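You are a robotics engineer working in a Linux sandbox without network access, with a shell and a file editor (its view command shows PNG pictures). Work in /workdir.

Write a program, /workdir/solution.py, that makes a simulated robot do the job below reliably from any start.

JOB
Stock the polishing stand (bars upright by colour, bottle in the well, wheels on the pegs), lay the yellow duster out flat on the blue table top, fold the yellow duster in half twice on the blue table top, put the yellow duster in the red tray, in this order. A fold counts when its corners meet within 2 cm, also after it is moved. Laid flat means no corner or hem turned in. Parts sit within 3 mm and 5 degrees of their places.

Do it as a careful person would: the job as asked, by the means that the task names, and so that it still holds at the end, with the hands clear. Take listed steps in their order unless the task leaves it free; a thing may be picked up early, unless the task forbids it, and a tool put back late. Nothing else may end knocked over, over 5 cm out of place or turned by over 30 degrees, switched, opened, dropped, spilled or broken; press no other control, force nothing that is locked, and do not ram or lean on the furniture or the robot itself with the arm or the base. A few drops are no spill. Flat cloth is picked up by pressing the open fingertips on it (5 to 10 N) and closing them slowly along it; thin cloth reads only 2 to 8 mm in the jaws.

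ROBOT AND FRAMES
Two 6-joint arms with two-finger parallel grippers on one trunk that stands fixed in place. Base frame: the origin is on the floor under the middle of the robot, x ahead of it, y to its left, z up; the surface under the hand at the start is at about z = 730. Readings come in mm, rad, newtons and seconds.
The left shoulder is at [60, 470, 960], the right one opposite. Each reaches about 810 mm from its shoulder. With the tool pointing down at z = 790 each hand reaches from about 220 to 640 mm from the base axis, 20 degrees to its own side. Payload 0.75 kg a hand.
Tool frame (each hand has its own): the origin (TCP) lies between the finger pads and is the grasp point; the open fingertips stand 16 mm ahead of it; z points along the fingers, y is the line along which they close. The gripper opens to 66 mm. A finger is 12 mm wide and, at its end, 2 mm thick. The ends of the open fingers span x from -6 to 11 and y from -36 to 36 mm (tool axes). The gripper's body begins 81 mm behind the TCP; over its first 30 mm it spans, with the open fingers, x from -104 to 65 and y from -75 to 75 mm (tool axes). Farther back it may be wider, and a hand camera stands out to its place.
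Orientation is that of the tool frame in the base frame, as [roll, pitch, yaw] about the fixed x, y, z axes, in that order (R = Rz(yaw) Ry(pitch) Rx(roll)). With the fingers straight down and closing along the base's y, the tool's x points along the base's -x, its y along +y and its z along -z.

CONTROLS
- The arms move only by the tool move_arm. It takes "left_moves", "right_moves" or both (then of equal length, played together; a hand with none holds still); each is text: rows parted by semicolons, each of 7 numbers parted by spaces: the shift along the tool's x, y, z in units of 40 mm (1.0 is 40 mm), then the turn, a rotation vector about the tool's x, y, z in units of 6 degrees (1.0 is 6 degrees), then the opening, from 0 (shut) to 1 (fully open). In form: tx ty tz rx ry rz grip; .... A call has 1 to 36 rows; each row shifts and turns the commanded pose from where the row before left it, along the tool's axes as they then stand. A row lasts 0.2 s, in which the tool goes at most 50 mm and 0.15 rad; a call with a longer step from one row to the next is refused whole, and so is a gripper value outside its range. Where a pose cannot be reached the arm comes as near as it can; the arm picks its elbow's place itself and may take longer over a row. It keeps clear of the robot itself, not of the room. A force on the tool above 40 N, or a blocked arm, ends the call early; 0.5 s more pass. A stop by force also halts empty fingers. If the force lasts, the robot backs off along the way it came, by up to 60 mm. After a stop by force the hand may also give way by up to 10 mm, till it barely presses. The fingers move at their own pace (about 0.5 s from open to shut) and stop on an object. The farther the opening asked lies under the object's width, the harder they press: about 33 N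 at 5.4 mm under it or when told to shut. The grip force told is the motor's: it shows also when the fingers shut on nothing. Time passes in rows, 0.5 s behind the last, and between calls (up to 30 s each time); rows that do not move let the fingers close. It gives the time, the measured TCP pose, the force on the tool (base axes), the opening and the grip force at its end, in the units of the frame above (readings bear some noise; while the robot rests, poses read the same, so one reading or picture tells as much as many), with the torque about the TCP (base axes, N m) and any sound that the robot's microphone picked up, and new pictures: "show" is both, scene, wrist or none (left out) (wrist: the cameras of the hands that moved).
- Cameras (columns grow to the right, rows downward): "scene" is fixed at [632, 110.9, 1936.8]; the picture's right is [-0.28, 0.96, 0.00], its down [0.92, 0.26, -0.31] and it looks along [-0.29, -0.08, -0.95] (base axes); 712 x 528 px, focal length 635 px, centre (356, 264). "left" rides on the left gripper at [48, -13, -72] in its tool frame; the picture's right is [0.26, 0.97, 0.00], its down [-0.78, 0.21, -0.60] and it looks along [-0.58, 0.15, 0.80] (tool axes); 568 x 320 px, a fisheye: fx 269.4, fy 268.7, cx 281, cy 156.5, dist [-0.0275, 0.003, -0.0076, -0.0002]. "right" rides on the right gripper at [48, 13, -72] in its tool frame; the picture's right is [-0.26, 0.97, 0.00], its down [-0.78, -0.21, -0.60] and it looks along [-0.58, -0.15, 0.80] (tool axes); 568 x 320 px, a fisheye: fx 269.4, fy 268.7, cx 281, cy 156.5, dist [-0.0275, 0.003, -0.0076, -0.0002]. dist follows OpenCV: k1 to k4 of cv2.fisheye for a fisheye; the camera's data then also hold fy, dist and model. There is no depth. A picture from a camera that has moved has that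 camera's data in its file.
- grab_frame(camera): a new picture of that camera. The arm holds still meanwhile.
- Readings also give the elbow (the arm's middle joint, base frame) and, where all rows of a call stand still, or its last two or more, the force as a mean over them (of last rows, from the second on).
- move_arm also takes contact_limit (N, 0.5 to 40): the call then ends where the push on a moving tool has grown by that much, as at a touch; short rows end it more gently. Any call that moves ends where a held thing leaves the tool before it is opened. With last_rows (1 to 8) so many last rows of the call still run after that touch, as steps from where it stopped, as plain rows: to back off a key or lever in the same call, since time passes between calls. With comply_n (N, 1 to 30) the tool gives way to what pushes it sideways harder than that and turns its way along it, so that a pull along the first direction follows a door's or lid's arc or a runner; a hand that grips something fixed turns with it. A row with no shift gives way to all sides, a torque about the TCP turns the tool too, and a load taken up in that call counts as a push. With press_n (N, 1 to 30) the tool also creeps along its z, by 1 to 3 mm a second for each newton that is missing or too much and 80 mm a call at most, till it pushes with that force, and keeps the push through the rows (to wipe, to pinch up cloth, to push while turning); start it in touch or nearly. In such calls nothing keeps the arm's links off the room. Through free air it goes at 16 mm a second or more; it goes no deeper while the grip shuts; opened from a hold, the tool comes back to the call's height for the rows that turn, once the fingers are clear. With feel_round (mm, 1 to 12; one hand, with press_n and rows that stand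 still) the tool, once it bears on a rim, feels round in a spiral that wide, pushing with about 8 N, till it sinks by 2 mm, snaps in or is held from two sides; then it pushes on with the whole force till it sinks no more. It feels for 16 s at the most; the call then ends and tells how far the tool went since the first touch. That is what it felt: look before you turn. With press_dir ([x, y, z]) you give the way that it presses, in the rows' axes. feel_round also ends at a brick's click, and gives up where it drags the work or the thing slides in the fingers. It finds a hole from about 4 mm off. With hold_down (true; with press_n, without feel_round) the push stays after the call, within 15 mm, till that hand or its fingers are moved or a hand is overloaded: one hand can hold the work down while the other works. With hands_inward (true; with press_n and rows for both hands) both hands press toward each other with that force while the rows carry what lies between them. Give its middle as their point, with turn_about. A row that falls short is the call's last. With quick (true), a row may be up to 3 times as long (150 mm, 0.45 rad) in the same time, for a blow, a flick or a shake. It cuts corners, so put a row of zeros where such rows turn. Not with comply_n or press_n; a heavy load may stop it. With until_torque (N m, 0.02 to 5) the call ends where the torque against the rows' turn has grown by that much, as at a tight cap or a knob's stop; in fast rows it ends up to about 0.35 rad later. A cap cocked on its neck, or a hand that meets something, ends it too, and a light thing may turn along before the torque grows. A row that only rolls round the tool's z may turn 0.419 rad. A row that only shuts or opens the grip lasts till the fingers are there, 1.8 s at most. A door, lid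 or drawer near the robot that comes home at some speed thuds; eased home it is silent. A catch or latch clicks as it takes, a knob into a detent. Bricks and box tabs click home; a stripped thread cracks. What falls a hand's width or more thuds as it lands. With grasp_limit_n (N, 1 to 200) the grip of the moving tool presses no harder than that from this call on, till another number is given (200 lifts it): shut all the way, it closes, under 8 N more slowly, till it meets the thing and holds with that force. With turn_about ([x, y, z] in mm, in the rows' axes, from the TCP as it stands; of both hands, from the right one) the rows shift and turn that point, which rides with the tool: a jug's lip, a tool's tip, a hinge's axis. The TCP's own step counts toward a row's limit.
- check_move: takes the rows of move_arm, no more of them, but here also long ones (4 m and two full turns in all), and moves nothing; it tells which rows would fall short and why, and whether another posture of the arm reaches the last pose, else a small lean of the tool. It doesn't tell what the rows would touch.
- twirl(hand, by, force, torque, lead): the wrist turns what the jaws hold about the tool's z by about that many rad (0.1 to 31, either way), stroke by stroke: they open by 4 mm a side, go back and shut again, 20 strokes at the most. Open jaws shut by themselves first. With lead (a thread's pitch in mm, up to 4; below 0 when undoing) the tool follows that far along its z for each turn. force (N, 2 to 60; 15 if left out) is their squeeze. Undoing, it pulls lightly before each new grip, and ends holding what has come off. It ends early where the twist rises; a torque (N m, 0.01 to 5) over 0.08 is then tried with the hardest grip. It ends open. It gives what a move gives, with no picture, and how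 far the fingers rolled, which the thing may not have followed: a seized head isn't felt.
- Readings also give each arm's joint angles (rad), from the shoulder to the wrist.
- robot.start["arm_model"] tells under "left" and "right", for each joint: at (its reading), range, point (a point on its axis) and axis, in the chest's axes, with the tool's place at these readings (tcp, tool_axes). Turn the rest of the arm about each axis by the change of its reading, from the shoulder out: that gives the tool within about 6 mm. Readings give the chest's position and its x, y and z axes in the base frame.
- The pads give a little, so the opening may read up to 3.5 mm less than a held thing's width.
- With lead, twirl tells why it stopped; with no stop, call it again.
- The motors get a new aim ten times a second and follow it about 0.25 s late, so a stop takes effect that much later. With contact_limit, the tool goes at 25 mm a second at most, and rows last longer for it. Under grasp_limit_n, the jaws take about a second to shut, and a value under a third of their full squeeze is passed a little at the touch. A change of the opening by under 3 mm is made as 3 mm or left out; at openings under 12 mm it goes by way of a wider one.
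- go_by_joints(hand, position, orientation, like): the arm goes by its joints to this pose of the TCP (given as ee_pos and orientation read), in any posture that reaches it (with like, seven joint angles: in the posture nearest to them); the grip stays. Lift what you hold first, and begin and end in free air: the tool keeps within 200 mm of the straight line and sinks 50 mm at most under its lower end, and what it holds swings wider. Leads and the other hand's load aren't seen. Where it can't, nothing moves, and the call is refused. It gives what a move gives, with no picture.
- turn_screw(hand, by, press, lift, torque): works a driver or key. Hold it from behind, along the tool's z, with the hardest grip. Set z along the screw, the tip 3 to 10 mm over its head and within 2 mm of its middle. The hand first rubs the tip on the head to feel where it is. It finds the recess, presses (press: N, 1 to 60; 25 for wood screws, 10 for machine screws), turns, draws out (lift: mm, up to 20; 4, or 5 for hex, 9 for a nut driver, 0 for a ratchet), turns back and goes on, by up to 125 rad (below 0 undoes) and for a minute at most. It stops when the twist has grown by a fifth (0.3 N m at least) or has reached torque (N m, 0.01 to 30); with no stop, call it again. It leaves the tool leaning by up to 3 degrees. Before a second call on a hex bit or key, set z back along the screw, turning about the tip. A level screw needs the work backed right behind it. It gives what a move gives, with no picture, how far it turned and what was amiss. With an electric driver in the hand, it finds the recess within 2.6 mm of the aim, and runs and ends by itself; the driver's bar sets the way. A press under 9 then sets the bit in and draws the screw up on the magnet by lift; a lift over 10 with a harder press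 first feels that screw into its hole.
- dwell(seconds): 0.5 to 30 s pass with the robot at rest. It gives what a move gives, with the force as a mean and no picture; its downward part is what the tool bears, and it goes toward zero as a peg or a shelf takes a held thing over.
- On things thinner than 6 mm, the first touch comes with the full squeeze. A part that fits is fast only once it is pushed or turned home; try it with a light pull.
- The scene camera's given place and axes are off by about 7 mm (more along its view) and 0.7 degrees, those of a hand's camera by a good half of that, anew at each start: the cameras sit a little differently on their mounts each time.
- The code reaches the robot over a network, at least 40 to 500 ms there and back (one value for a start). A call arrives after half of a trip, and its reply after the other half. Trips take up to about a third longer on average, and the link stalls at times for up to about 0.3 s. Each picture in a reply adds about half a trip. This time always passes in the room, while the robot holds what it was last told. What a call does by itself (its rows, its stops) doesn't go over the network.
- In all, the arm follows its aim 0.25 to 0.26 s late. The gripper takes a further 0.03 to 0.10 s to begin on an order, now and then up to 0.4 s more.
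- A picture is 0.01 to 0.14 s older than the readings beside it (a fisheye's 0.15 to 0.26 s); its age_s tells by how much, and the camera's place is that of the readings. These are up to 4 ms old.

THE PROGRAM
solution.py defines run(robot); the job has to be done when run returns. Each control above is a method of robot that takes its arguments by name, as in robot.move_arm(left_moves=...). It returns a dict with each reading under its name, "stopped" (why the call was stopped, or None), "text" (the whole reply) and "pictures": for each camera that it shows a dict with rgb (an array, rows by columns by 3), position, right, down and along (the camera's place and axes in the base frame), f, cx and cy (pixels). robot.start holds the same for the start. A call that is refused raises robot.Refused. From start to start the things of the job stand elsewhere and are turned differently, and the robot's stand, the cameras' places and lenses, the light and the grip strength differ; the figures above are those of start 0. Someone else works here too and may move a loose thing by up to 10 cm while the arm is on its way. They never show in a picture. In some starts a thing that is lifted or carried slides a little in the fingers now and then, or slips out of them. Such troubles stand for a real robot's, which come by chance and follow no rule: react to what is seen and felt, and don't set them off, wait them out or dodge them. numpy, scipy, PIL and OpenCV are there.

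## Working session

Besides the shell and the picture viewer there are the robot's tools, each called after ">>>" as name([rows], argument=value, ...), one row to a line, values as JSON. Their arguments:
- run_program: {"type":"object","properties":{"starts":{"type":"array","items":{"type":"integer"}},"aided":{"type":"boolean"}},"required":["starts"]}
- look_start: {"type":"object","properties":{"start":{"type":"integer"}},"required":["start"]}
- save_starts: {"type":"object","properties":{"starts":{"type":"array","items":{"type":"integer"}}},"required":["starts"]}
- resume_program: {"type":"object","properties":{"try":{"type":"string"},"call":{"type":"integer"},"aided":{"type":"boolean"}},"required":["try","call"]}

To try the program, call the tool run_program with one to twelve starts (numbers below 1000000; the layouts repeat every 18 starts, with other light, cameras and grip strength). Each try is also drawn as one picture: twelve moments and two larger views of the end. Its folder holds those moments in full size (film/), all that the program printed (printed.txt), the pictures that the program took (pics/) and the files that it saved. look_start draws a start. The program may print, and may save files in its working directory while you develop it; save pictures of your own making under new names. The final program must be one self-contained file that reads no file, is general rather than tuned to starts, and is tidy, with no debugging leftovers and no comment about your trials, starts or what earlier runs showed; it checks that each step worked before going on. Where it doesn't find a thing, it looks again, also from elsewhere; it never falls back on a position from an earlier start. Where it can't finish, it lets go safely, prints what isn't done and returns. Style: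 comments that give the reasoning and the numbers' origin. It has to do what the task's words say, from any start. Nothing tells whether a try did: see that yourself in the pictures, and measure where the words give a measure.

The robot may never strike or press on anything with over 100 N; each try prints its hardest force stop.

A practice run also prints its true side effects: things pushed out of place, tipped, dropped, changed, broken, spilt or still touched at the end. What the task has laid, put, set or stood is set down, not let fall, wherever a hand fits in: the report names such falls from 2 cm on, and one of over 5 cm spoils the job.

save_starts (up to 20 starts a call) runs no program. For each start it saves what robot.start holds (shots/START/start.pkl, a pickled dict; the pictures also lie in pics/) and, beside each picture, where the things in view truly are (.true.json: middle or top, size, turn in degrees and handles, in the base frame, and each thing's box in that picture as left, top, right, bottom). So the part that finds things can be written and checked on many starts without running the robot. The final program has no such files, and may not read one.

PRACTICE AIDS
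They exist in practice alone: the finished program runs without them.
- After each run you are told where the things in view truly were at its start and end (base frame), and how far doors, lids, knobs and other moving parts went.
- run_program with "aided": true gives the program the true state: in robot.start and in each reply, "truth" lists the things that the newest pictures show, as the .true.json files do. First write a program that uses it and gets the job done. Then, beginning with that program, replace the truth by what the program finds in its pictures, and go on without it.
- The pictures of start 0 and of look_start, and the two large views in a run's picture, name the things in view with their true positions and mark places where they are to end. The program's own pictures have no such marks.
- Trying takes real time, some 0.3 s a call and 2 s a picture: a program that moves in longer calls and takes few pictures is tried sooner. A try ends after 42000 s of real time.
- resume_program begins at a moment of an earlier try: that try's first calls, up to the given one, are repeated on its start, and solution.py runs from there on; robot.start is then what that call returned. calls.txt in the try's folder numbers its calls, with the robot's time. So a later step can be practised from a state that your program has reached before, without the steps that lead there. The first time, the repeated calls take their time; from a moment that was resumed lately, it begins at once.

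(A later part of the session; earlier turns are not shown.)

View /workdir/v/a.png

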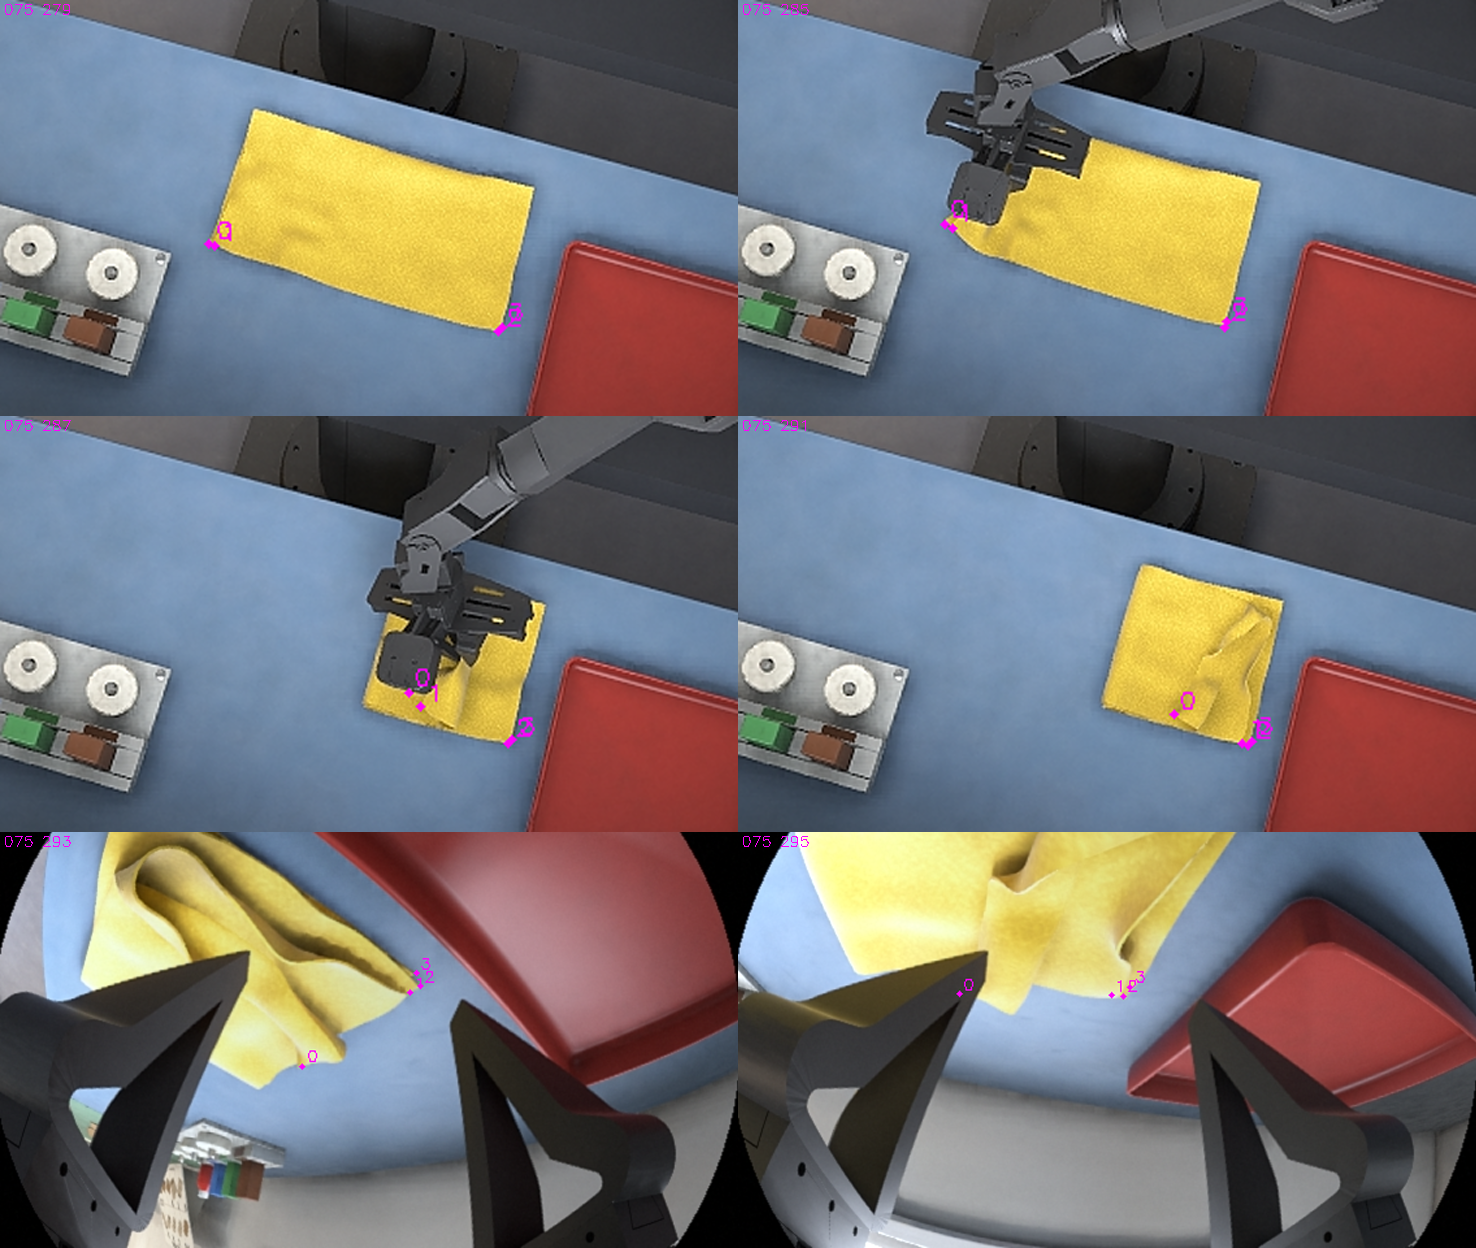

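```bash
cd /workdir && python3 - <<'E'
s=open('dev/main_k2.py').read()
s=s.replace("def views(","""def comb(w, cloth, dx=25., back=115., beyond=15., h=13., span=64., side=1, pitch=0., turn=0., sideways=False):
    arm = w.left; m, ahead, size = cloth.frame(); way = side * left_of(ahead)
    end = m + size[1] / 2 * way + dx * ahead; way = rot_z(turn * DEG)[:2, :2] @ way
    a, b = end - back * way, end + beyond * way
    opts = sorted(w.pinch_options(arm, a, left_of(way) if sideways else way, (0,), span), key=lambda o: o[0])
    R = next(R for R in (rot(pitch * DEG * np.cross(UP, np.r_[way, 0])) @ p.R for _, p in opts) if min(arm.room(Pose(at(q, z) - R @ PINCH, R)) for q in (a, b) for z in (h, 80)) > 0.02)
    A, B = (Pose(at(q, h) - R @ PINCH, R) for q in (a, b))
    w.fly(arm, A.raised(60), opening=span); w.go(arm, A, speed=12); w.settle({arm: A}); z = [tips(arm)[2] - 730]
    w.go(arm, A.toward(B, 0.5), speed=10); z.append(tips(arm)[2] - 730)
    w.go(arm, B, speed=10); z.append(tips(arm)[2] - 730); note('comb z', np.array(z))
    w.go(arm, hovering(arm.pose, FLIGHT), speed=15); w.park(arm); return rel(w, 'comb')
def views(""").replace("for yaw, lean in ((-60, 20), (0, 30))","for yaw, lean in ((-60, 20),)")
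open('dev/main_k2.py','w').write(s)
E
cat > dev/queue.txt <<'E'
c=fold2(w,cloth,t=56,low=18,pitch=20,free=(40,20,6),**V); c=comb(w,c); views(w,c); c=comb(w,c,h=11); views(w,c)
E
./b.sh main_k2; cat > dev/see.sh <<'E'
#!/bin/sh
# see.sh run : the wrist views of a run
cd /workdir; n=$(python3 - "$@" <<'P'
import sys,glob,pickle
print(' '.join(r+':'+','.join(f[-7:-4] for f in sorted(glob.glob(glob.glob('runs/%s*'%r)[0]+'/v*.pkl')) if pickle.load(open(f,'rb'))['name']!='scene') for r in sys.argv[1:]))
P
); python3 dev/raw.py 3 0.8 $n
E
chmod +x dev/see.sh
```

```text
(no output)
```

>>> resume_program(try="072_start0", call=278, aided=true)

```text
start 0: the program ran to its end; ended at 751 s after 36 calls; force stops 0; side effects: none; picture: runs/076_start0/film.png
truly, at the start (base frame, mm): compound bar middle [380.0, -221.0, 766.0], turned -118.0 degrees; compound bar middle [386.0, -277.0, 766.0], turned 44.0 degrees; compound bar middle [316.0, 28.0, 766.0], turned 109.0 degrees; felt wheel middle [332.0, -69.0, 739.0], turned 58.0 degrees; felt wheel middle [305.0, -216.0, 739.0], turned 76.0 degrees; felt wheel middle [303.0, -331.0, 739.0], turned 110.0 degrees; polish bottle middle [433.0, -381.0, 770.0], turned -48.0 degrees; yellow duster middle [505.0, 97.0, 750.0], its own corners [[527.0, 59.0, 731.0], [508.0, -37.0, 733.0], [458.0, 104.0, 799.0], [561.0, 197.0, 731.0]], 30% lying open; blue table top top [493.0, 80.0, 730.0], turned 90.0 degrees; red tray top [450.0, 375.0, 734.0], turned 90.0 degrees; red tray middle [450.0, 375.0, 742.0], turned -90.0 degrees
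truly, at the end (base frame, mm): compound bar middle [562.0, -142.0, 774.0], turned -91.0 degrees; compound bar middle [563.0, -201.0, 774.0], turned 90.0 degrees; compound bar middle [563.0, -263.0, 774.0], turned 90.0 degrees; felt wheel middle [500.0, -146.0, 747.0], turned 20.0 degrees; felt wheel middle [500.0, -314.0, 747.0], turned 47.0 degrees; felt wheel middle [500.0, -230.0, 747.0], turned 88.0 degrees; polish bottle middle [561.0, -330.0, 778.0], turned -1.0 degrees; yellow duster middle [373.0, 165.0, 734.0], its own corners [[445.0, 225.0, 742.0], [444.0, 230.0, 732.0], [438.0, 239.0, 733.0], [433.0, 240.0, 731.0]], 26% lying open; blue table top top [493.0, 80.0, 730.0], turned 90.0 degrees; red tray top [450.0, 375.0, 734.0], turned 90.0 degrees; brown spares box left lid wing middle [332.0, -685.0, 731.0], turned to 0.0 degrees (shut 90.0, open 0.0); white tray middle [192.0, 682.0, 740.0], turned 0.0 degrees; brown spares box lid middle [428.0, -688.0, 731.0], turned to 0.0 degrees (shut 90.0, open 0.0); brown spares box lid flap middle [428.0, -587.0, 731.0], turned to 0.0 degrees (shut 90.0, open 0.0); brown spares box left back ear middle [322.0, -795.0, 731.0], turned to 0.0 degrees (shut 90.0, open 0.0); brown spares box back wall middle [428.0, -795.0, 731.0], turned to -0.0 degrees (shut 90.0, open 0.0)
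truly, parts that move: brown spares box left lid wing turns from 90 (shut) to 0 (open) degrees: 0 at the start, 0 to 0 on the way, 0 at the end; brown spares box lid turns from 90 (shut) to 0 (open) degrees: 0 at the start, 0 to 0 on the way, 0 at the end; brown spares box lid flap turns from 90 (shut) to 0 (open) degrees: 0 at the start, 0 to 0 on the way, 0 at the end; brown spares box left back ear turns from 90 (shut) to 0 (open) degrees: 0 at the start, 0 to 0 on the way, 0 at the end; brown spares box back wall turns from 90 (shut) to 0 (open) degrees: -0 at the start, -0 to -0 on the way, -0 at the end; brown spares box right lid wing turns from 90 (shut) to 0 (open) degrees: 0 at the start, 0 to 0 on the way, 0 at the end
```

```bash
cd /workdir; dev/fk.sh 076; dev/see.sh 076
```

```text
== 076_start0
278 JOB c=fold2(w,cloth,t=56,low=18,pitch=20,free=(40,20,6),**V); c=comb(w,c); views(w,c); c=comb(w,c,h=11); views(w,c)
284 left w 3.80
285 pinched! [[422,-80,2],[428,-70,8],[445,211,4],[439,212,1]]  top 28.00 
285 room 0.17 [ 3.5 3.1 -8.9]
287 laid [[413,124,7],[427,137,17],[435,237,6],[430,239,1]]  top 31.00 
291 = fold2 [[436,157,23],[443,230,3],[438,239,4],[433,240,1]] top 28.00 {10: 76,20: 84,21: 10,30: 86,31: 14,32: 6} [150. 149.]
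297 comb z [11.2 17.3 13.7]
300 = comb [[442,223,19],[444,230,3],[438,239,4],[433,240,1]] top 25.00 {10: 18,20: 22,21: 11,30: 26,31: 15,32: 6} [150. 149.]
308 comb z [11.4 14.4 11.2]
311 = comb [[445,225,12],[444,230,2],[438,239,3],[433,240,1]] top 23.00 {10: 11,20: 18,21: 11,30: 22,31: 15,32: 5} [151. 149.]
```

View /workdir/v/a.png

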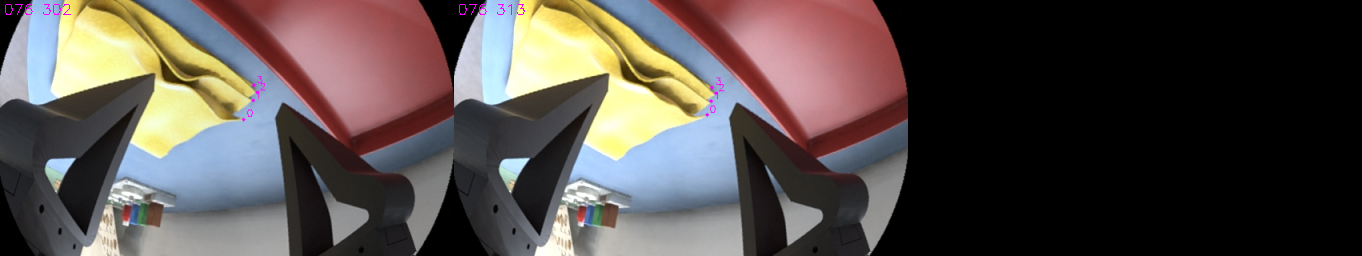

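```bash
cd /workdir
cat > dev/main_k3.py <<'E'
def rel(w, tag, dt=None):
    cloth = w.duster(); t = true(w, 'yellow duster')[0]; c = np.array(t['own_corners']) - (0, 0, 730)
    note('=', tag, c.astype(int).tolist(), 'top', t['top_z'] - 730, {'%d%d' % (i, j): round(norm(c[i] - c[j])) for i in range(4) for j in range(i) if norm(c[i] - c[j]) < 120}, np.round(cloth.frame()[2]))
    checkpoint(w); return cloth
def end_of(cloth, way, width, depth=90.):
    """middle of the end that lies farthest along way, and its outward direction"""
    pts = cloth.outline[cloth.free]; pts = pts[pts @ way > (pts @ way).max() - depth]; side = pts @ left_of(way)
    def misses(v):
        u = rot_z(v[2])[:2, :2] @ way; d = pts - v[:2]
        return np.maximum(d @ u, np.abs(d @ left_of(u)) - width / 2)
    v = least_squares(misses, [*(((pts @ way).max() - 3) * way + (side.min() + side.max()) / 2 * left_of(way)), 0.], loss='cauchy', f_scale=2., x_scale=[1, 1, .01]).x
    return v[:2], rot_z(v[2])[:2, :2] @ way
def scoops(w, poses, inward, span, tilt=3., still=0.9, force=PRESS):
    inw = np.r_[inward, 0]; widths = np.r_[np.linspace(span, 13, int(span / 6) - 1)[1:], 0, 0]
    for arm, level in poses.items():
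        w.touch(arm, level.moved((0, 0, 3), tilt * DEG * np.cross(-UP, inw)), span, force)
    arm = next(iter(poses))
    w.play({a: [a.pose.moved(inw * still * (span - k) / 2) for k in widths] for a in poses}, {a: widths for a in poses}, pressing=True, press_n=force, grasp_limit_n=200,
           press_dir=list(unit(sum(a.aim_R.T @ -UP for a in poses))))
    note('widths', *[a.width for a in poses]); w.check_hold(*poses)
def free(w, arms, way, width=40., rise=6.):
    parts = np.linspace(0, 1, 5)[1:]
    w.play({a: [a.pose.moved(np.r_[way * width / 2 * p, rise * p]) for p in parts] for a in arms}, {a: np.maximum(13, width * parts) for a in arms})
    w.play({a: line(a.pose, hovering(a.pose, FLIGHT), 15) for a in arms}); w.park()
def carry2(w, stations, apart, speed):
    """stations (x, y, z, yaw)"""
    left, right = tips(w.left), tips(w.right)
    rows = paced(np.array([(*(left + right) / 2, 200 * wrap(angle_of(left - right) - np.pi / 2))] + [(*s[:3], 200 * s[3]) for s in stations]), speed)
    w.bear({arm: w.carried(arm, [reaching(arm, (x, y, z) + side * apart / 2 * rot_z(turn / 200)[:, 1], turn / 200 - side * np.pi / 2, least_lean(apart), w.rolls[arm.name]) for x, y, z, turn in rows], 0)
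            for arm, side in zip(w.arms, (1, -1))})
def fold1(w, cloth, inset=40., span=50., out=5., dt=0., back=20., high=105., low=14., tilt=2., slack=2.):
    middle, ahead, size = cloth.frame(); across = left_of(ahead)
    near, out_way = end_of(cloth, -ahead, size[1]); ahead = -out_way; across = left_of(ahead)
    spots = {arm: cloth.nearest(near + side * (size[1] / 2 - inset) * across) + (span / 2 - out) * ahead for arm, side in zip(w.arms, (1, -1))}
    pair = w.best_pair(*(w.pinch_options(arm, spot, across, (0,), span) for arm, spot in spots.items()))
    facing = angle_of(across); w.rolls = {'left': heading_of(pair[1]) - facing - np.pi, 'right': heading_of(pair[2]) - facing}
    scoops(w, dict(zip(w.arms, pair[1:])), ahead, span, tilt); cloth_truth(w, 'pinched!')
    apart = norm(tips(w.left) - tips(w.right)) - slack; here = (tips(w.left) + tips(w.right))[:2] / 2; yaw = angle_of(ahead); tab = span - out
    rear = here + (w.bed[0] - SIDE / 2 - back - here[0]) * ahead
    carry2(w, [(*at(here, 30), yaw), (*at(rear, high - 15), yaw), (*at(rear, high), yaw), (*at(rear + 45 * ahead, high - 12), yaw)], apart, 15)
    c = w.duster(); cloth_truth(w, 'up'); end, way = end_of(c, ahead, size[1]); goal = end - (tab + dt) * way; yaw = angle_of(way)
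    here = (tips(w.left) + tips(w.right))[:2] / 2; note('end', end, yaw / DEG, 'run', norm(goal - here))
    carry2(w, [(*at(here + p * (goal - here), h), yaw) for p, h in ((.45, .72 * high), (.85, .35 * high), (1, low))], apart, 12)
    cloth_truth(w, 'laid'); note('tips', tips(w.left), tips(w.right)); free(w, w.arms, way)
    return rel(w, 'fold1')
def fold2(w, cloth, span=64., out=6., dt=-4., dx=0., x=0., top=65., low=18., pitch=20., side=1):
    arm = w.left; middle, ahead, size = cloth.frame(); way = side * left_of(ahead); tab = span - out
    start, back = end_of(cloth, -way, size[0]); edge = cloth.nearest(start + dx * ahead); way = -back
    scoops(w, {arm: w.pinch_pose(arm, edge + (span / 2 - out) * way, left_of(way), (0,), span)}, way, span); cloth_truth(w, 'pinched!')
    def move(stations):
        first = arm.pose; rows = paced(np.array([(*tips(arm), 0, 0), *stations]), 13)[1:]
        turns = [rot(r[4] / 100 * UP) @ rot(r[3] / 100 * np.cross(UP, np.r_[way, 0])) @ first.R for r in rows]
        path = [Pose(r[:3] - R @ PINCH, R) for r, R in zip(rows, turns)]; note('room', min(arm.room(p) for p in path)); w.bear({arm: path})
    here = tips(arm)[:2]; run = SIDE - 2 * tab
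    move([(*at(here + p * run * way, h * top), 100 * p * pitch * DEG, 0) for p, h in ((.06, .35), (.25, .85), (.5, 1), (.62, .97))])
    c = w.duster(); cloth_truth(w, 'up'); end, new = end_of(c, way, size[0], 60); goal = end - (tab + dt) * new + (dx + x) * ahead; turn = wrap(angle_of(new) - angle_of(way))
    here = tips(arm)[:2]; note('end', end, turn / DEG, 'run', norm(goal - here))
    move([(*at(here + p * (goal - here), h), 38 * p * pitch * DEG, 100 * p * turn) for p, h in ((.4, .85 * top), (.85, .5 * top), (1, low))])
    cloth_truth(w, 'laid'); note('tips', tips(arm)); free(w, [arm], new)
    return rel(w, 'fold2')
def sweep(w, a, b, h, span=64.):
    way = unit(b - a)
    for _, p, arm in sorted(((*o, arm) for arm in w.arms for o in w.pinch_options(arm, b, way, (0, -15, 15, -30, 30), span)), key=lambda o: o[0]):
        A, B = (Pose(at(q, h) - p.R @ PINCH, p.R) for q in (a, b))
        if min(arm.room(A), arm.room(hovering(A, 75))) > 0.02: break
    w.park(w.other(arm)); w.fly(arm, hovering(A, 75), opening=span); w.go(arm, A.raised(4), speed=12); zs = []; lift = 0.
    for part in np.linspace(0, 1, 6):
        w.go(arm, A.toward(B, part).raised(lift), speed=10); zs.append(tips(arm)[2] - 730); lift += 0.7 * (h - zs[-1])
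    note('comb', arm.name, np.array(zs)); w.go(arm, hovering(arm.pose, FLIGHT), speed=15)
def comb1(w, cloth, h=7., back=95., ys=(98, -98)):
    m, ahead, size = cloth.frame(); end = m + size[0] / 2 * ahead
    for y in ys: sweep(w, end + y * left_of(ahead) - back * ahead, end + y * left_of(ahead) + 12 * ahead, h)
    w.park(); return rel(w, 'comb1')
def comb2(w, cloth, h=12., back=115., xs=(25,), side=1):
    m, ahead, size = cloth.frame(); way = side * left_of(ahead); end = m + size[1] / 2 * way
    for x in xs: sweep(w, end + x * ahead - back * way, end + x * ahead + 12 * way, h)
    w.park(); return rel(w, 'comb2')
def views(w, cloth, side=1):
    m, ahead, size = cloth.frame(); spot = m + size[0] / 2 * ahead * 0.6 + side * (size[1] / 2 - 22) * left_of(ahead)
    peek(w, w.left, spot, -60, 20, 45); w.park()
def run(robot):
    w = restore(Folder, robot, resumed(robot))
    try:
        job = queued(); cloth = w.duster(); cloth_truth(w, 'start')
        exec(job, globals(), dict(w=w, cloth=cloth))
    except Exception:
        note(traceback.format_exc())
E
cat > dev/queue.txt <<'E'
c=fold1(w,cloth); c=comb1(w,c); views(w,c); c=fold2(w,c); c=comb2(w,c); views(w,c)
E
./b.sh main_k3; grep -n "def hovering" -A4 src/*.py
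```

```text
src/50_stock.py:34:def hovering(tool, height):
src/50_stock.py-35-    """The tool drawn back along the fingers till their tips are so high over the table."""
src/50_stock.py-36-    tips = tool((TIP_X, 0, TIP))[2] - TABLE_Z
src/50_stock.py-37-    return tool.backed(max(0.0, height - tips) / -tool.R[2, 2])
src/50_stock.py-38-
```

>>> resume_program(try="045_start0", call=260, aided=true)

```text
start 0: the program ran to its end; ended at 700 s after 43 calls; force stops 0; side effects: none; picture: runs/077_start0/film.png
truly, at the start (base frame, mm): compound bar middle [380.0, -221.0, 766.0], turned -118.0 degrees; compound bar middle [386.0, -277.0, 766.0], turned 44.0 degrees; compound bar middle [316.0, 28.0, 766.0], turned 109.0 degrees; felt wheel middle [332.0, -69.0, 739.0], turned 58.0 degrees; felt wheel middle [305.0, -216.0, 739.0], turned 76.0 degrees; felt wheel middle [303.0, -331.0, 739.0], turned 110.0 degrees; polish bottle middle [433.0, -381.0, 770.0], turned -48.0 degrees; yellow duster middle [505.0, 97.0, 750.0], its own corners [[527.0, 59.0, 731.0], [508.0, -37.0, 733.0], [458.0, 104.0, 799.0], [561.0, 197.0, 731.0]], 30% lying open; blue table top top [493.0, 80.0, 730.0], turned 90.0 degrees; red tray top [450.0, 375.0, 734.0], turned 90.0 degrees; red tray middle [450.0, 375.0, 742.0], turned -90.0 degrees
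truly, at the end (base frame, mm): compound bar middle [562.0, -142.0, 774.0], turned -91.0 degrees; compound bar middle [563.0, -201.0, 774.0], turned 90.0 degrees; compound bar middle [563.0, -263.0, 774.0], turned 90.0 degrees; felt wheel middle [500.0, -146.0, 747.0], turned 20.0 degrees; felt wheel middle [500.0, -314.0, 747.0], turned 47.0 degrees; felt wheel middle [500.0, -230.0, 747.0], turned 88.0 degrees; polish bottle middle [561.0, -330.0, 778.0], turned -1.0 degrees; yellow duster middle [445.0, 92.0, 733.0], its own corners [[564.0, -3.0, 745.0], [577.0, 0.0, 736.0], [436.0, 258.0, 733.0], [444.0, 246.0, 741.0]], 51% lying open; blue table top top [493.0, 80.0, 730.0], turned 90.0 degrees; red tray top [450.0, 375.0, 734.0], turned 90.0 degrees; brown spares box left lid wing middle [332.0, -685.0, 731.0], turned to 0.0 degrees (shut 90.0, open 0.0); white tray middle [192.0, 682.0, 740.0], turned 0.0 degrees; brown spares box lid flap middle [428.0, -587.0, 731.0], turned to 0.0 degrees (shut 90.0, open 0.0); brown spares box lid middle [428.0, -688.0, 731.0], turned to 0.0 degrees (shut 90.0, open 0.0); brown spares box left back ear middle [322.0, -795.0, 731.0], turned to 0.0 degrees (shut 90.0, open 0.0); brown spares box back wall middle [428.0, -795.0, 731.0], turned to -0.0 degrees (shut 90.0, open 0.0)
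truly, parts that move: brown spares box left lid wing turns from 90 (shut) to 0 (open) degrees: 0 at the start, 0 to 0 on the way, 0 at the end; brown spares box lid flap turns from 90 (shut) to 0 (open) degrees: 0 at the start, 0 to 0 on the way, 0 at the end; brown spares box lid turns from 90 (shut) to 0 (open) degrees: 0 at the start, 0 to 0 on the way, 0 at the end; brown spares box left back ear turns from 90 (shut) to 0 (open) degrees: 0 at the start, 0 to 0 on the way, 0 at the end; brown spares box back wall turns from 90 (shut) to 0 (open) degrees: -0 at the start, -0 to -0 on the way, -0 at the end
```

```bash
cd /workdir; dev/fk.sh 077; python3 dev/raw.py 3 0.8 077:all
```

```text
== 077_start0
260 JOB c=fold1(w,cloth); c=comb1(w,c); views(w,c); c=fold2(w,c); c=comb2(w,c); views(w,c)
270 widths 2.60 2.90
271 pinched! [[298,-54,36],[542,-55,6],[513,236,4],[282,190,10]]  top 36.00 
273 up [[301,-58,119],[478,-45,6],[432,243,4],[283,193,87]]  top 119.00 
273 end [457. 98.2] 8.49 run 122.96
275 laid [[428,-18,39],[476,-44,6],[447,245,4],[391,220,11]]  top 39.00 
275 tips [397.1 188.2 743.1] [425.7 -3.3 737.9]
279 = fold1 [[460,-36,20],[476,-44,6],[447,246,3],[395,230,7]] top 20.00 {10: 23,32: 55} [148. 297.]
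287 comb left [6.8 5.8 7.9 7.5 5.5 6.8]
297 comb right [8.5 6.6 6.2 6.1 6.1 6.6]
300 = comb1 [[564,-3,15],[577,0,6],[436,258,3],[444,246,11]] top 20.00 {10: 16,32: 16} [147. 298.]
303 Traceback (most recent call last):
 exec(job,globals(),dict(w=w,cloth=cloth))
 scoops(w,{arm: w.pinch_pose(arm,edge + (span / 2 - out) * way,left_of(way),(0,),span)},way,span); cloth_truth(w,pinched!)
 w.touch(arm,level.moved((0,0,3),tilt * DEG * np.cross(-UP,inw)),span,force)
AttributeError: NoneType object has no attribute moved
```

View /workdir/v/a.png

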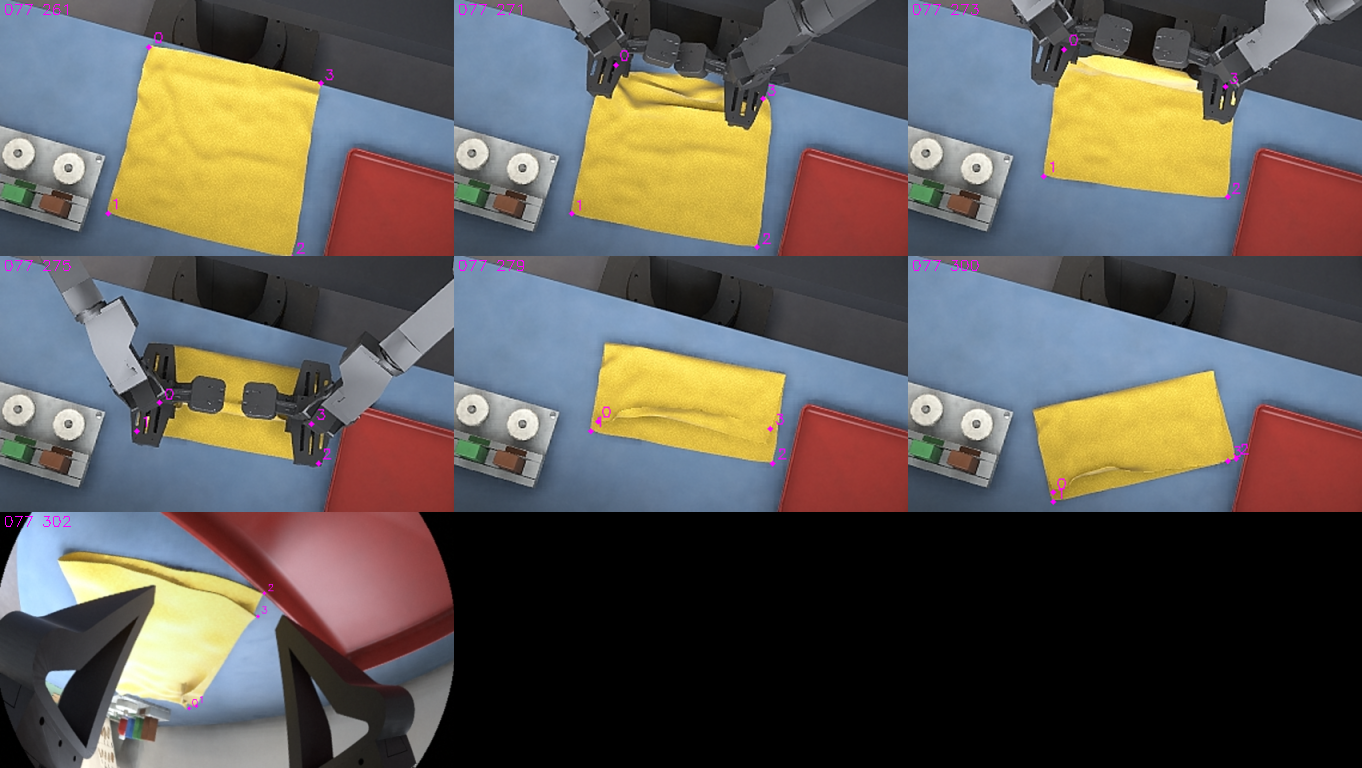

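```bash
cd /workdir
python3 - <<'E'
s=open('dev/main_k3.py').read()
s=s.replace("def fold2(","""def fold1s(w, cloth, inset=15., span=36., out=3.5, dt=0., x0=250., low=11., slack=2., drag=40., tilt=0., still=0.):
    middle, ahead, size = cloth.frame(); across = left_of(ahead)
    near, out_way = end_of(cloth, -ahead, size[1]); ahead = -out_way; across = left_of(ahead)
    spots = {arm: cloth.nearest(near + side * (size[1] / 2 - inset) * across) + (span / 2 - out) * ahead for arm, side in zip(w.arms, (1, -1))}
    pair = w.best_pair(*(w.pinch_options(arm, spot, across, (0,), span) for arm, spot in spots.items()))
    facing = angle_of(across); w.rolls = {'left': heading_of(pair[1]) - facing - np.pi, 'right': heading_of(pair[2]) - facing}
    scoops(w, dict(zip(w.arms, pair[1:])), ahead, span, tilt, still); cloth_truth(w, 'pinched!')
    apart = norm(tips(w.left) - tips(w.right)) - slack; here = (tips(w.left) + tips(w.right))[:2] / 2; yaw = angle_of(ahead); tab = span - out
    L = SIDE - tab; y = w.bed[1]
    carry2(w, [(*at(here, 40), yaw), (*at((x0, y), 160), 0)], apart, 15)
    c = w.duster(); cloth_truth(w, 'half'); end, way = end_of(c, X, size[1]); note('half', end, angle_of(way) / DEG, tips(w.left), tips(w.right))
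    carry2(w, [(*at((x0 + s, y), h), 0) for s, h in ((0, L + 25), (25, .9 * L), (drag + .3 * L, .8 * L), (drag + .52 * L, .68 * L), (drag + .62 * L, .54 * L))], apart, 17)
    c = w.duster(); cloth_truth(w, 'up'); w.look(w.left); w.look(w.right); end, way = end_of(c, -X, size[1]); goal = end - (tab + dt) * way; yaw = angle_of(-way)
    here = (tips(w.left) + tips(w.right))[:2] / 2; note('end', end, yaw / DEG, 'run', norm(goal - here)); R = SIDE / 2 - tab
    carry2(w, [(*at(goal - s * way, h), yaw) for s, h in ((R + 5, R + 5), (.55 * R, .8 * R), (.17 * R, .42 * R), (3, 24), (0, low))], apart, 12)
    cloth_truth(w, 'laid'); note('tips', tips(w.left), tips(w.right)); w.let_go(*w.arms); w.park()
    return rel(w, 'fold1')
def fold2(""",1)
open('dev/main_k3.py','w').write(s)
E
cat > dev/queue.txt <<'E'
c=fold1s(w,cloth); c=fold2(w,c); c=comb2(w,c,h=13); views(w,c)
E
./b.sh main_k3
```

```text
(no output)
```

>>> resume_program(try="045_start0", call=260, aided=true)

```text
start 0: the program ran to its end; ended at 652 s after 23 calls; force stops 0; side effects: none; picture: runs/078_start0/film.png
truly, at the start (base frame, mm): compound bar middle [380.0, -221.0, 766.0], turned -118.0 degrees; compound bar middle [386.0, -277.0, 766.0], turned 44.0 degrees; compound bar middle [316.0, 28.0, 766.0], turned 109.0 degrees; felt wheel middle [332.0, -69.0, 739.0], turned 58.0 degrees; felt wheel middle [305.0, -216.0, 739.0], turned 76.0 degrees; felt wheel middle [303.0, -331.0, 739.0], turned 110.0 degrees; polish bottle middle [433.0, -381.0, 770.0], turned -48.0 degrees; yellow duster middle [505.0, 97.0, 750.0], its own corners [[527.0, 59.0, 731.0], [508.0, -37.0, 733.0], [458.0, 104.0, 799.0], [561.0, 197.0, 731.0]], 30% lying open; blue table top top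 [493.0, 80.0, 730.0], turned 90.0 degrees; red tray top [450.0, 375.0, 734.0], turned 90.0 degrees; red tray middle [450.0, 375.0, 742.0], turned -90.0 degrees
truly, at the end (base frame, mm): compound bar middle [562.0, -142.0, 774.0], turned -91.0 degrees; compound bar middle [563.0, -201.0, 774.0], turned 90.0 degrees; compound bar middle [563.0, -263.0, 774.0], turned 90.0 degrees; felt wheel middle [500.0, -146.0, 747.0], turned 20.0 degrees; felt wheel middle [500.0, -314.0, 747.0], turned 47.0 degrees; felt wheel middle [500.0, -230.0, 747.0], turned 88.0 degrees; polish bottle middle [561.0, -330.0, 778.0], turned -1.0 degrees; yellow duster middle [359.0, 29.0, 734.0], its own corners [[291.0, -134.0, 732.0], [241.0, -60.0, 727.0], [359.0, 207.0, 731.0], [295.0, 152.0, 731.0]], 55% lying open; blue table top top [493.0, 80.0, 730.0], turned 90.0 degrees; red tray top [450.0, 375.0, 734.0], turned 90.0 degrees; brown spares box left lid wing middle [332.0, -685.0, 731.0], turned to 0.0 degrees (shut 90.0, open 0.0); white tray middle [192.0, 682.0, 740.0], turned 0.0 degrees; brown spares box lid flap middle [428.0, -587.0, 731.0], turned to 0.0 degrees (shut 90.0, open 0.0); brown spares box lid middle [428.0, -688.0, 731.0], turned to 0.0 degrees (shut 90.0, open 0.0); brown spares box left back ear middle [322.0, -795.0, 731.0], turned to 0.0 degrees (shut 90.0, open 0.0); brown spares box back wall middle [428.0, -795.0, 731.0], turned to -0.0 degrees (shut 90.0, open 0.0)
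truly, parts that move: brown spares box left lid wing turns from 90 (shut) to 0 (open) degrees: 0 at the start, 0 to 0 on the way, 0 at the end; brown spares box lid flap turns from 90 (shut) to 0 (open) degrees: 0 at the start, 0 to 0 on the way, 0 at the end; brown spares box lid turns from 90 (shut) to 0 (open) degrees: 0 at the start, 0 to 0 on the way, 0 at the end; brown spares box left back ear turns from 90 (shut) to 0 (open) degrees: 0 at the start, 0 to 0 on the way, 0 at the end; brown spares box back wall turns from 90 (shut) to 0 (open) degrees: -0 at the start, -0 to -0 on the way, -0 at the end; brown spares box right lid wing turns from 90 (shut) to 0 (open) degrees: 0 at the start, 0 to 0 on the way, 0 at the end; brown spares box right back ear turns from 90 (shut) to 0 (open) degrees: 0 at the start, 0 to 0 on the way, 0 at the end
```

```bash
cd /workdir; dev/fk.sh 078; python3 dev/raw.py 4 0.65 078:all
```

```text
== 078_start0
260 JOB c=fold1s(w,cloth); c=fold2(w,c); c=comb2(w,c,h=13); views(w,c)
270 widths 1.90 7.80
271 pinched! [[279,-85,9],[540,-57,6],[511,234,4],[249,196,3]]  top 16.00 
273 half [[249,-68,160],[412,-70,6],[424,221,4],[235,196,143]]  top 171.00 
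273 half [420.1 74.5] -3.00 [247.6 203.5 888.6] [247.5 -54. 886.1]
275 up [[449,-60,139],[287,-53,1],[300,238,1],[437,204,118]]  top 150.00 
277 end [283.4 12.2] -3.09 run 150.22
279 laid [[313,-132,19],[241,-59,-3],[359,207,1],[310,133,1]]  top 30.00 
279 tips [325.5 138.6 744.7] [ 311.3 -117.7 745.6]
283 = fold1 [[291,-134,2],[241,-60,-3],[359,207,1],[295,152,1]] top 20.00 {10: 89,32: 84} [150. 323.]
283 Traceback (most recent call last):
 exec(job,globals(),dict(w=w,cloth=cloth))
 scoops(w,{arm: w.pinch_pose(arm,edge + (span / 2 - out) * way,left_of(way),(0,),span)},way,span); cloth_truth(w,pinched!)
 w.touch(arm,level.moved((0,0,3),tilt * DEG * np.cross(-UP,inw)),span,force)
AttributeError: NoneType object has no attribute moved
```

View /workdir/v/a.png

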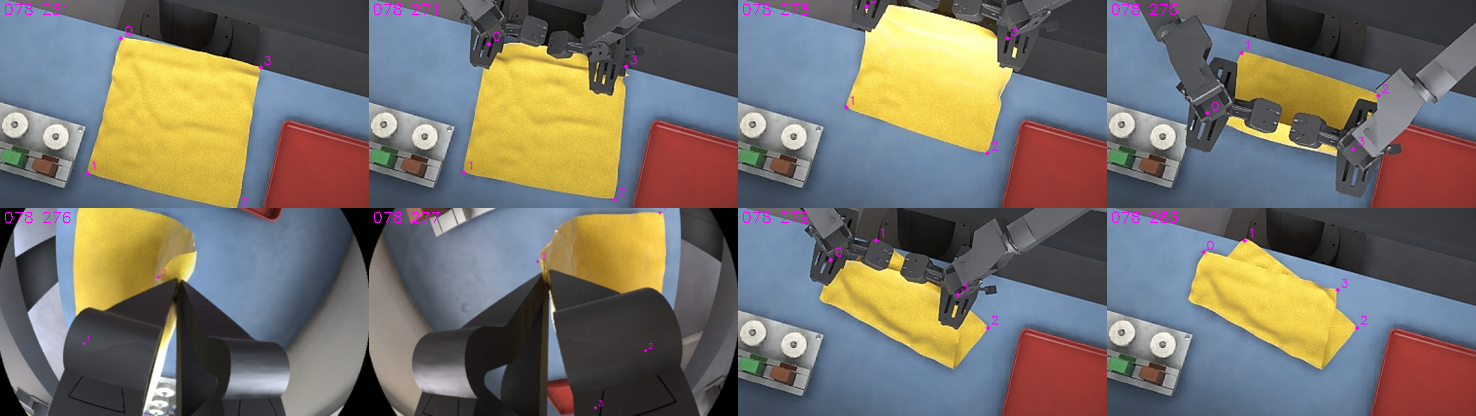

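```bash
cd /workdir && grep -h "start CLOTH\|pressed" runs/077*/out.txt runs/078*/out.txt | cut -c1-200; sed -n 1,110p src/20_vision.py
```

```text
[261 0s 1w] start CLOTH [[264, -89, 1], [545, -70, 6], [533, 223, 4], [248, 204, 1]] sides [282, 293, 286, 293] top 11.00 open 0.97
[265 606s 9w] pressed left [269.9 159.9 730.4] [ 2.7 -3.2 -2.6] [-3.3  4.1 14.2] heading -86.95 lean 2.00
[269 616s 27w] pressed right [278.7 -45.7 734.1] [0.1 1.5 1.1] [-3.6 -8.  13.7] heading 93.26 lean 12.16
[261 0s 2w] start CLOTH [[264, -89, 1], [545, -70, 6], [533, 223, 4], [248, 204, 1]] sides [282, 293, 286, 293] top 11.00 open 0.97
[265 606s 12w] pressed left [261.7 189.7 733.2] [-0.6  0.7  0.2] [-3.4  3.4 13.3] heading -86.95 lean 18.00
[269 617s 40w] pressed right [277.7 -69.8 733.7] [2.2 3.6 0.7] [-3.2 -5.5 13.3] heading 93.05 lean 6.00
# ---------------------------------------------------------------- cameras and edge fitting

class Lens:
    """Maps between a camera's own frame and its pixels (pinhole, or OpenCV's fisheye)."""

    def __init__(self, picture):
        self.focal = np.array([picture["f"], picture.get("fy", picture["f"])])
        self.centre = np.array([picture["cx"], picture["cy"]], float)
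        self.dist = picture.get("dist")

    def stretch(self, angle):
        return np.polyval([*self.dist[::-1], 1.0], angle * angle)

    def pixels(self, X):
        if self.dist is None:
            return X[..., :2] / X[..., 2:] * self.focal + self.centre
        radius = np.hypot(X[..., 0], X[..., 1]) + 1e-9
        angle = np.minimum(np.arctan2(radius, X[..., 2]), 1.4)      # the model turns back beyond 80 degrees
        return X[..., :2] * (angle * self.stretch(angle) / radius)[..., None] * self.focal + self.centre

    def rays(self, pixels):
        m = (np.asarray(pixels, float) - self.centre) / self.focal
        if self.dist is None:
            return unit(np.concatenate([m, np.ones_like(m[..., :1])], -1))
        radius = norm(m) + 1e-9
        angle = radius
        for _ in range(6):
            angle = radius / self.stretch(angle)
        return np.concatenate([m * (np.sin(angle) / radius)[..., None], np.cos(angle)[..., None]], -1)


def given_pose(picture):
    axes = np.array([picture["right"], picture["down"], picture["along"]], float).T
    return Pose(picture["position"], Rotation.from_matrix(axes).as_matrix())


class View:
    """A picture with its camera's pose; `clear` marks the pixels that nothing of the robot covers."""

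    def __init__(self, picture, pose):
        self.picture, self.rgb = picture, np.asarray(picture["rgb"], np.float32)
        self.lens, self.pose = Lens(picture), pose
        self.clear = np.ones(self.rgb.shape[:2], bool)
        self.blurred = {}
        smooth = cv2.GaussianBlur(self.rgb, (0, 0), 0.7)
        logs = np.log(smooth + 4)
        self.light = smooth.mean(2)
        self.chroma = np.dstack([logs[..., 0] - logs[..., 1], logs[..., 2] - logs[..., 1]])

    def project(self, points, pose=None):
        pose = pose or self.pose
        return self.lens.pixels((np.asarray(points, float) - pose.p) @ pose.R)

    def lift(self, pixels, height):
        """The points `height` over the table that show at these pixels."""
        rays = self.lens.rays(pixels) @ self.pose.R.T
        return self.pose.p + rays * (TABLE_Z + height - self.pose.p[2]) / np.minimum(rays[..., 2:], -1e-3)

    def spots(self, height=0.0):
        """The same for every pixel of the picture."""
        return self.lift(np.indices(self.clear.shape)[::-1].transpose(1, 2, 0), height)

    def colours(self, pixels, blur=0.6):
        if blur not in self.blurred:
            self.blurred[blur] = cv2.GaussianBlur(self.rgb, (0, 0), blur)
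        where = [pixels[..., 1], pixels[..., 0]]
        return np.stack([map_coordinates(self.blurred[blur][..., k], where, order=1, mode="nearest")
                         for k in range(3)], -1)

    def shows(self, pixels, border=3):
        rows, columns = self.clear.shape
        x, y = np.rint(pixels[..., 0]).astype(int), np.rint(pixels[..., 1]).astype(int)
        inside = (x >= border) & (x < columns - border) & (y >= border) & (y < rows - border)
        return inside & self.clear[y.clip(0, rows - 1), x.clip(0, columns - 1)]

    def silhouette(self, points):
        """Mask of the convex body that the points span."""
        mask = np.zeros(self.clear.shape, np.uint8)
        pixels = np.clip(self.project(points), -2000, 2000)
        cv2.fillConvexPoly(mask, cv2.convexHull(np.rint(pixels * 8).astype(np.int32)), 1, shift=3)
        return mask > 0

    def cover(self, points, margin=2):
        self.clear = self.clear & ~grown(self.silhouette(points), margin)

    def table_chroma(self, region):
        """The blue top is the commonest bluish thing in a region of the table: take that colour."""
        chroma = self.chroma[region & self.clear]
        bluish = chroma[:, 1] - chroma[:, 0]
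        low, high = np.percentile(bluish, (60, 92))
        return np.median(chroma[(bluish >= low) & (bluish <= high)], 0)

    def painted(self, colour):
        """Mask of one colour. Its limits lie between the clusters of log(R/G) and log(B/G), taken
        against the blue top's own, which cancels the light's and the camera's cast."""
        u, v = (self.chroma - self.reference).transpose(2, 0, 1)
        if colour == "blue":
            mask = (v - u > 0.24) & (u < -0.1)
        elif colour == "green":
            mask = (u < -0.15) & (v < -0.3)
        elif colour == "brown":
            mask = (u > 0.42) & (u < 0.8) & (v < -0.55 * u) & (v > -1.25 * u)
        elif colour == "red":
            mask = (u > 0.65) & (v > -0.55 * u)
        elif colour == "yellow":
            mask = (v < -0.55) & (u > 0.1) & (v < -1.5 * u)
        else:
            mask = (np.hypot(u - 0.19, v + 0.22) < 0.16)        # grey or white
        return mask & (self.light > 22) & self.clear
```

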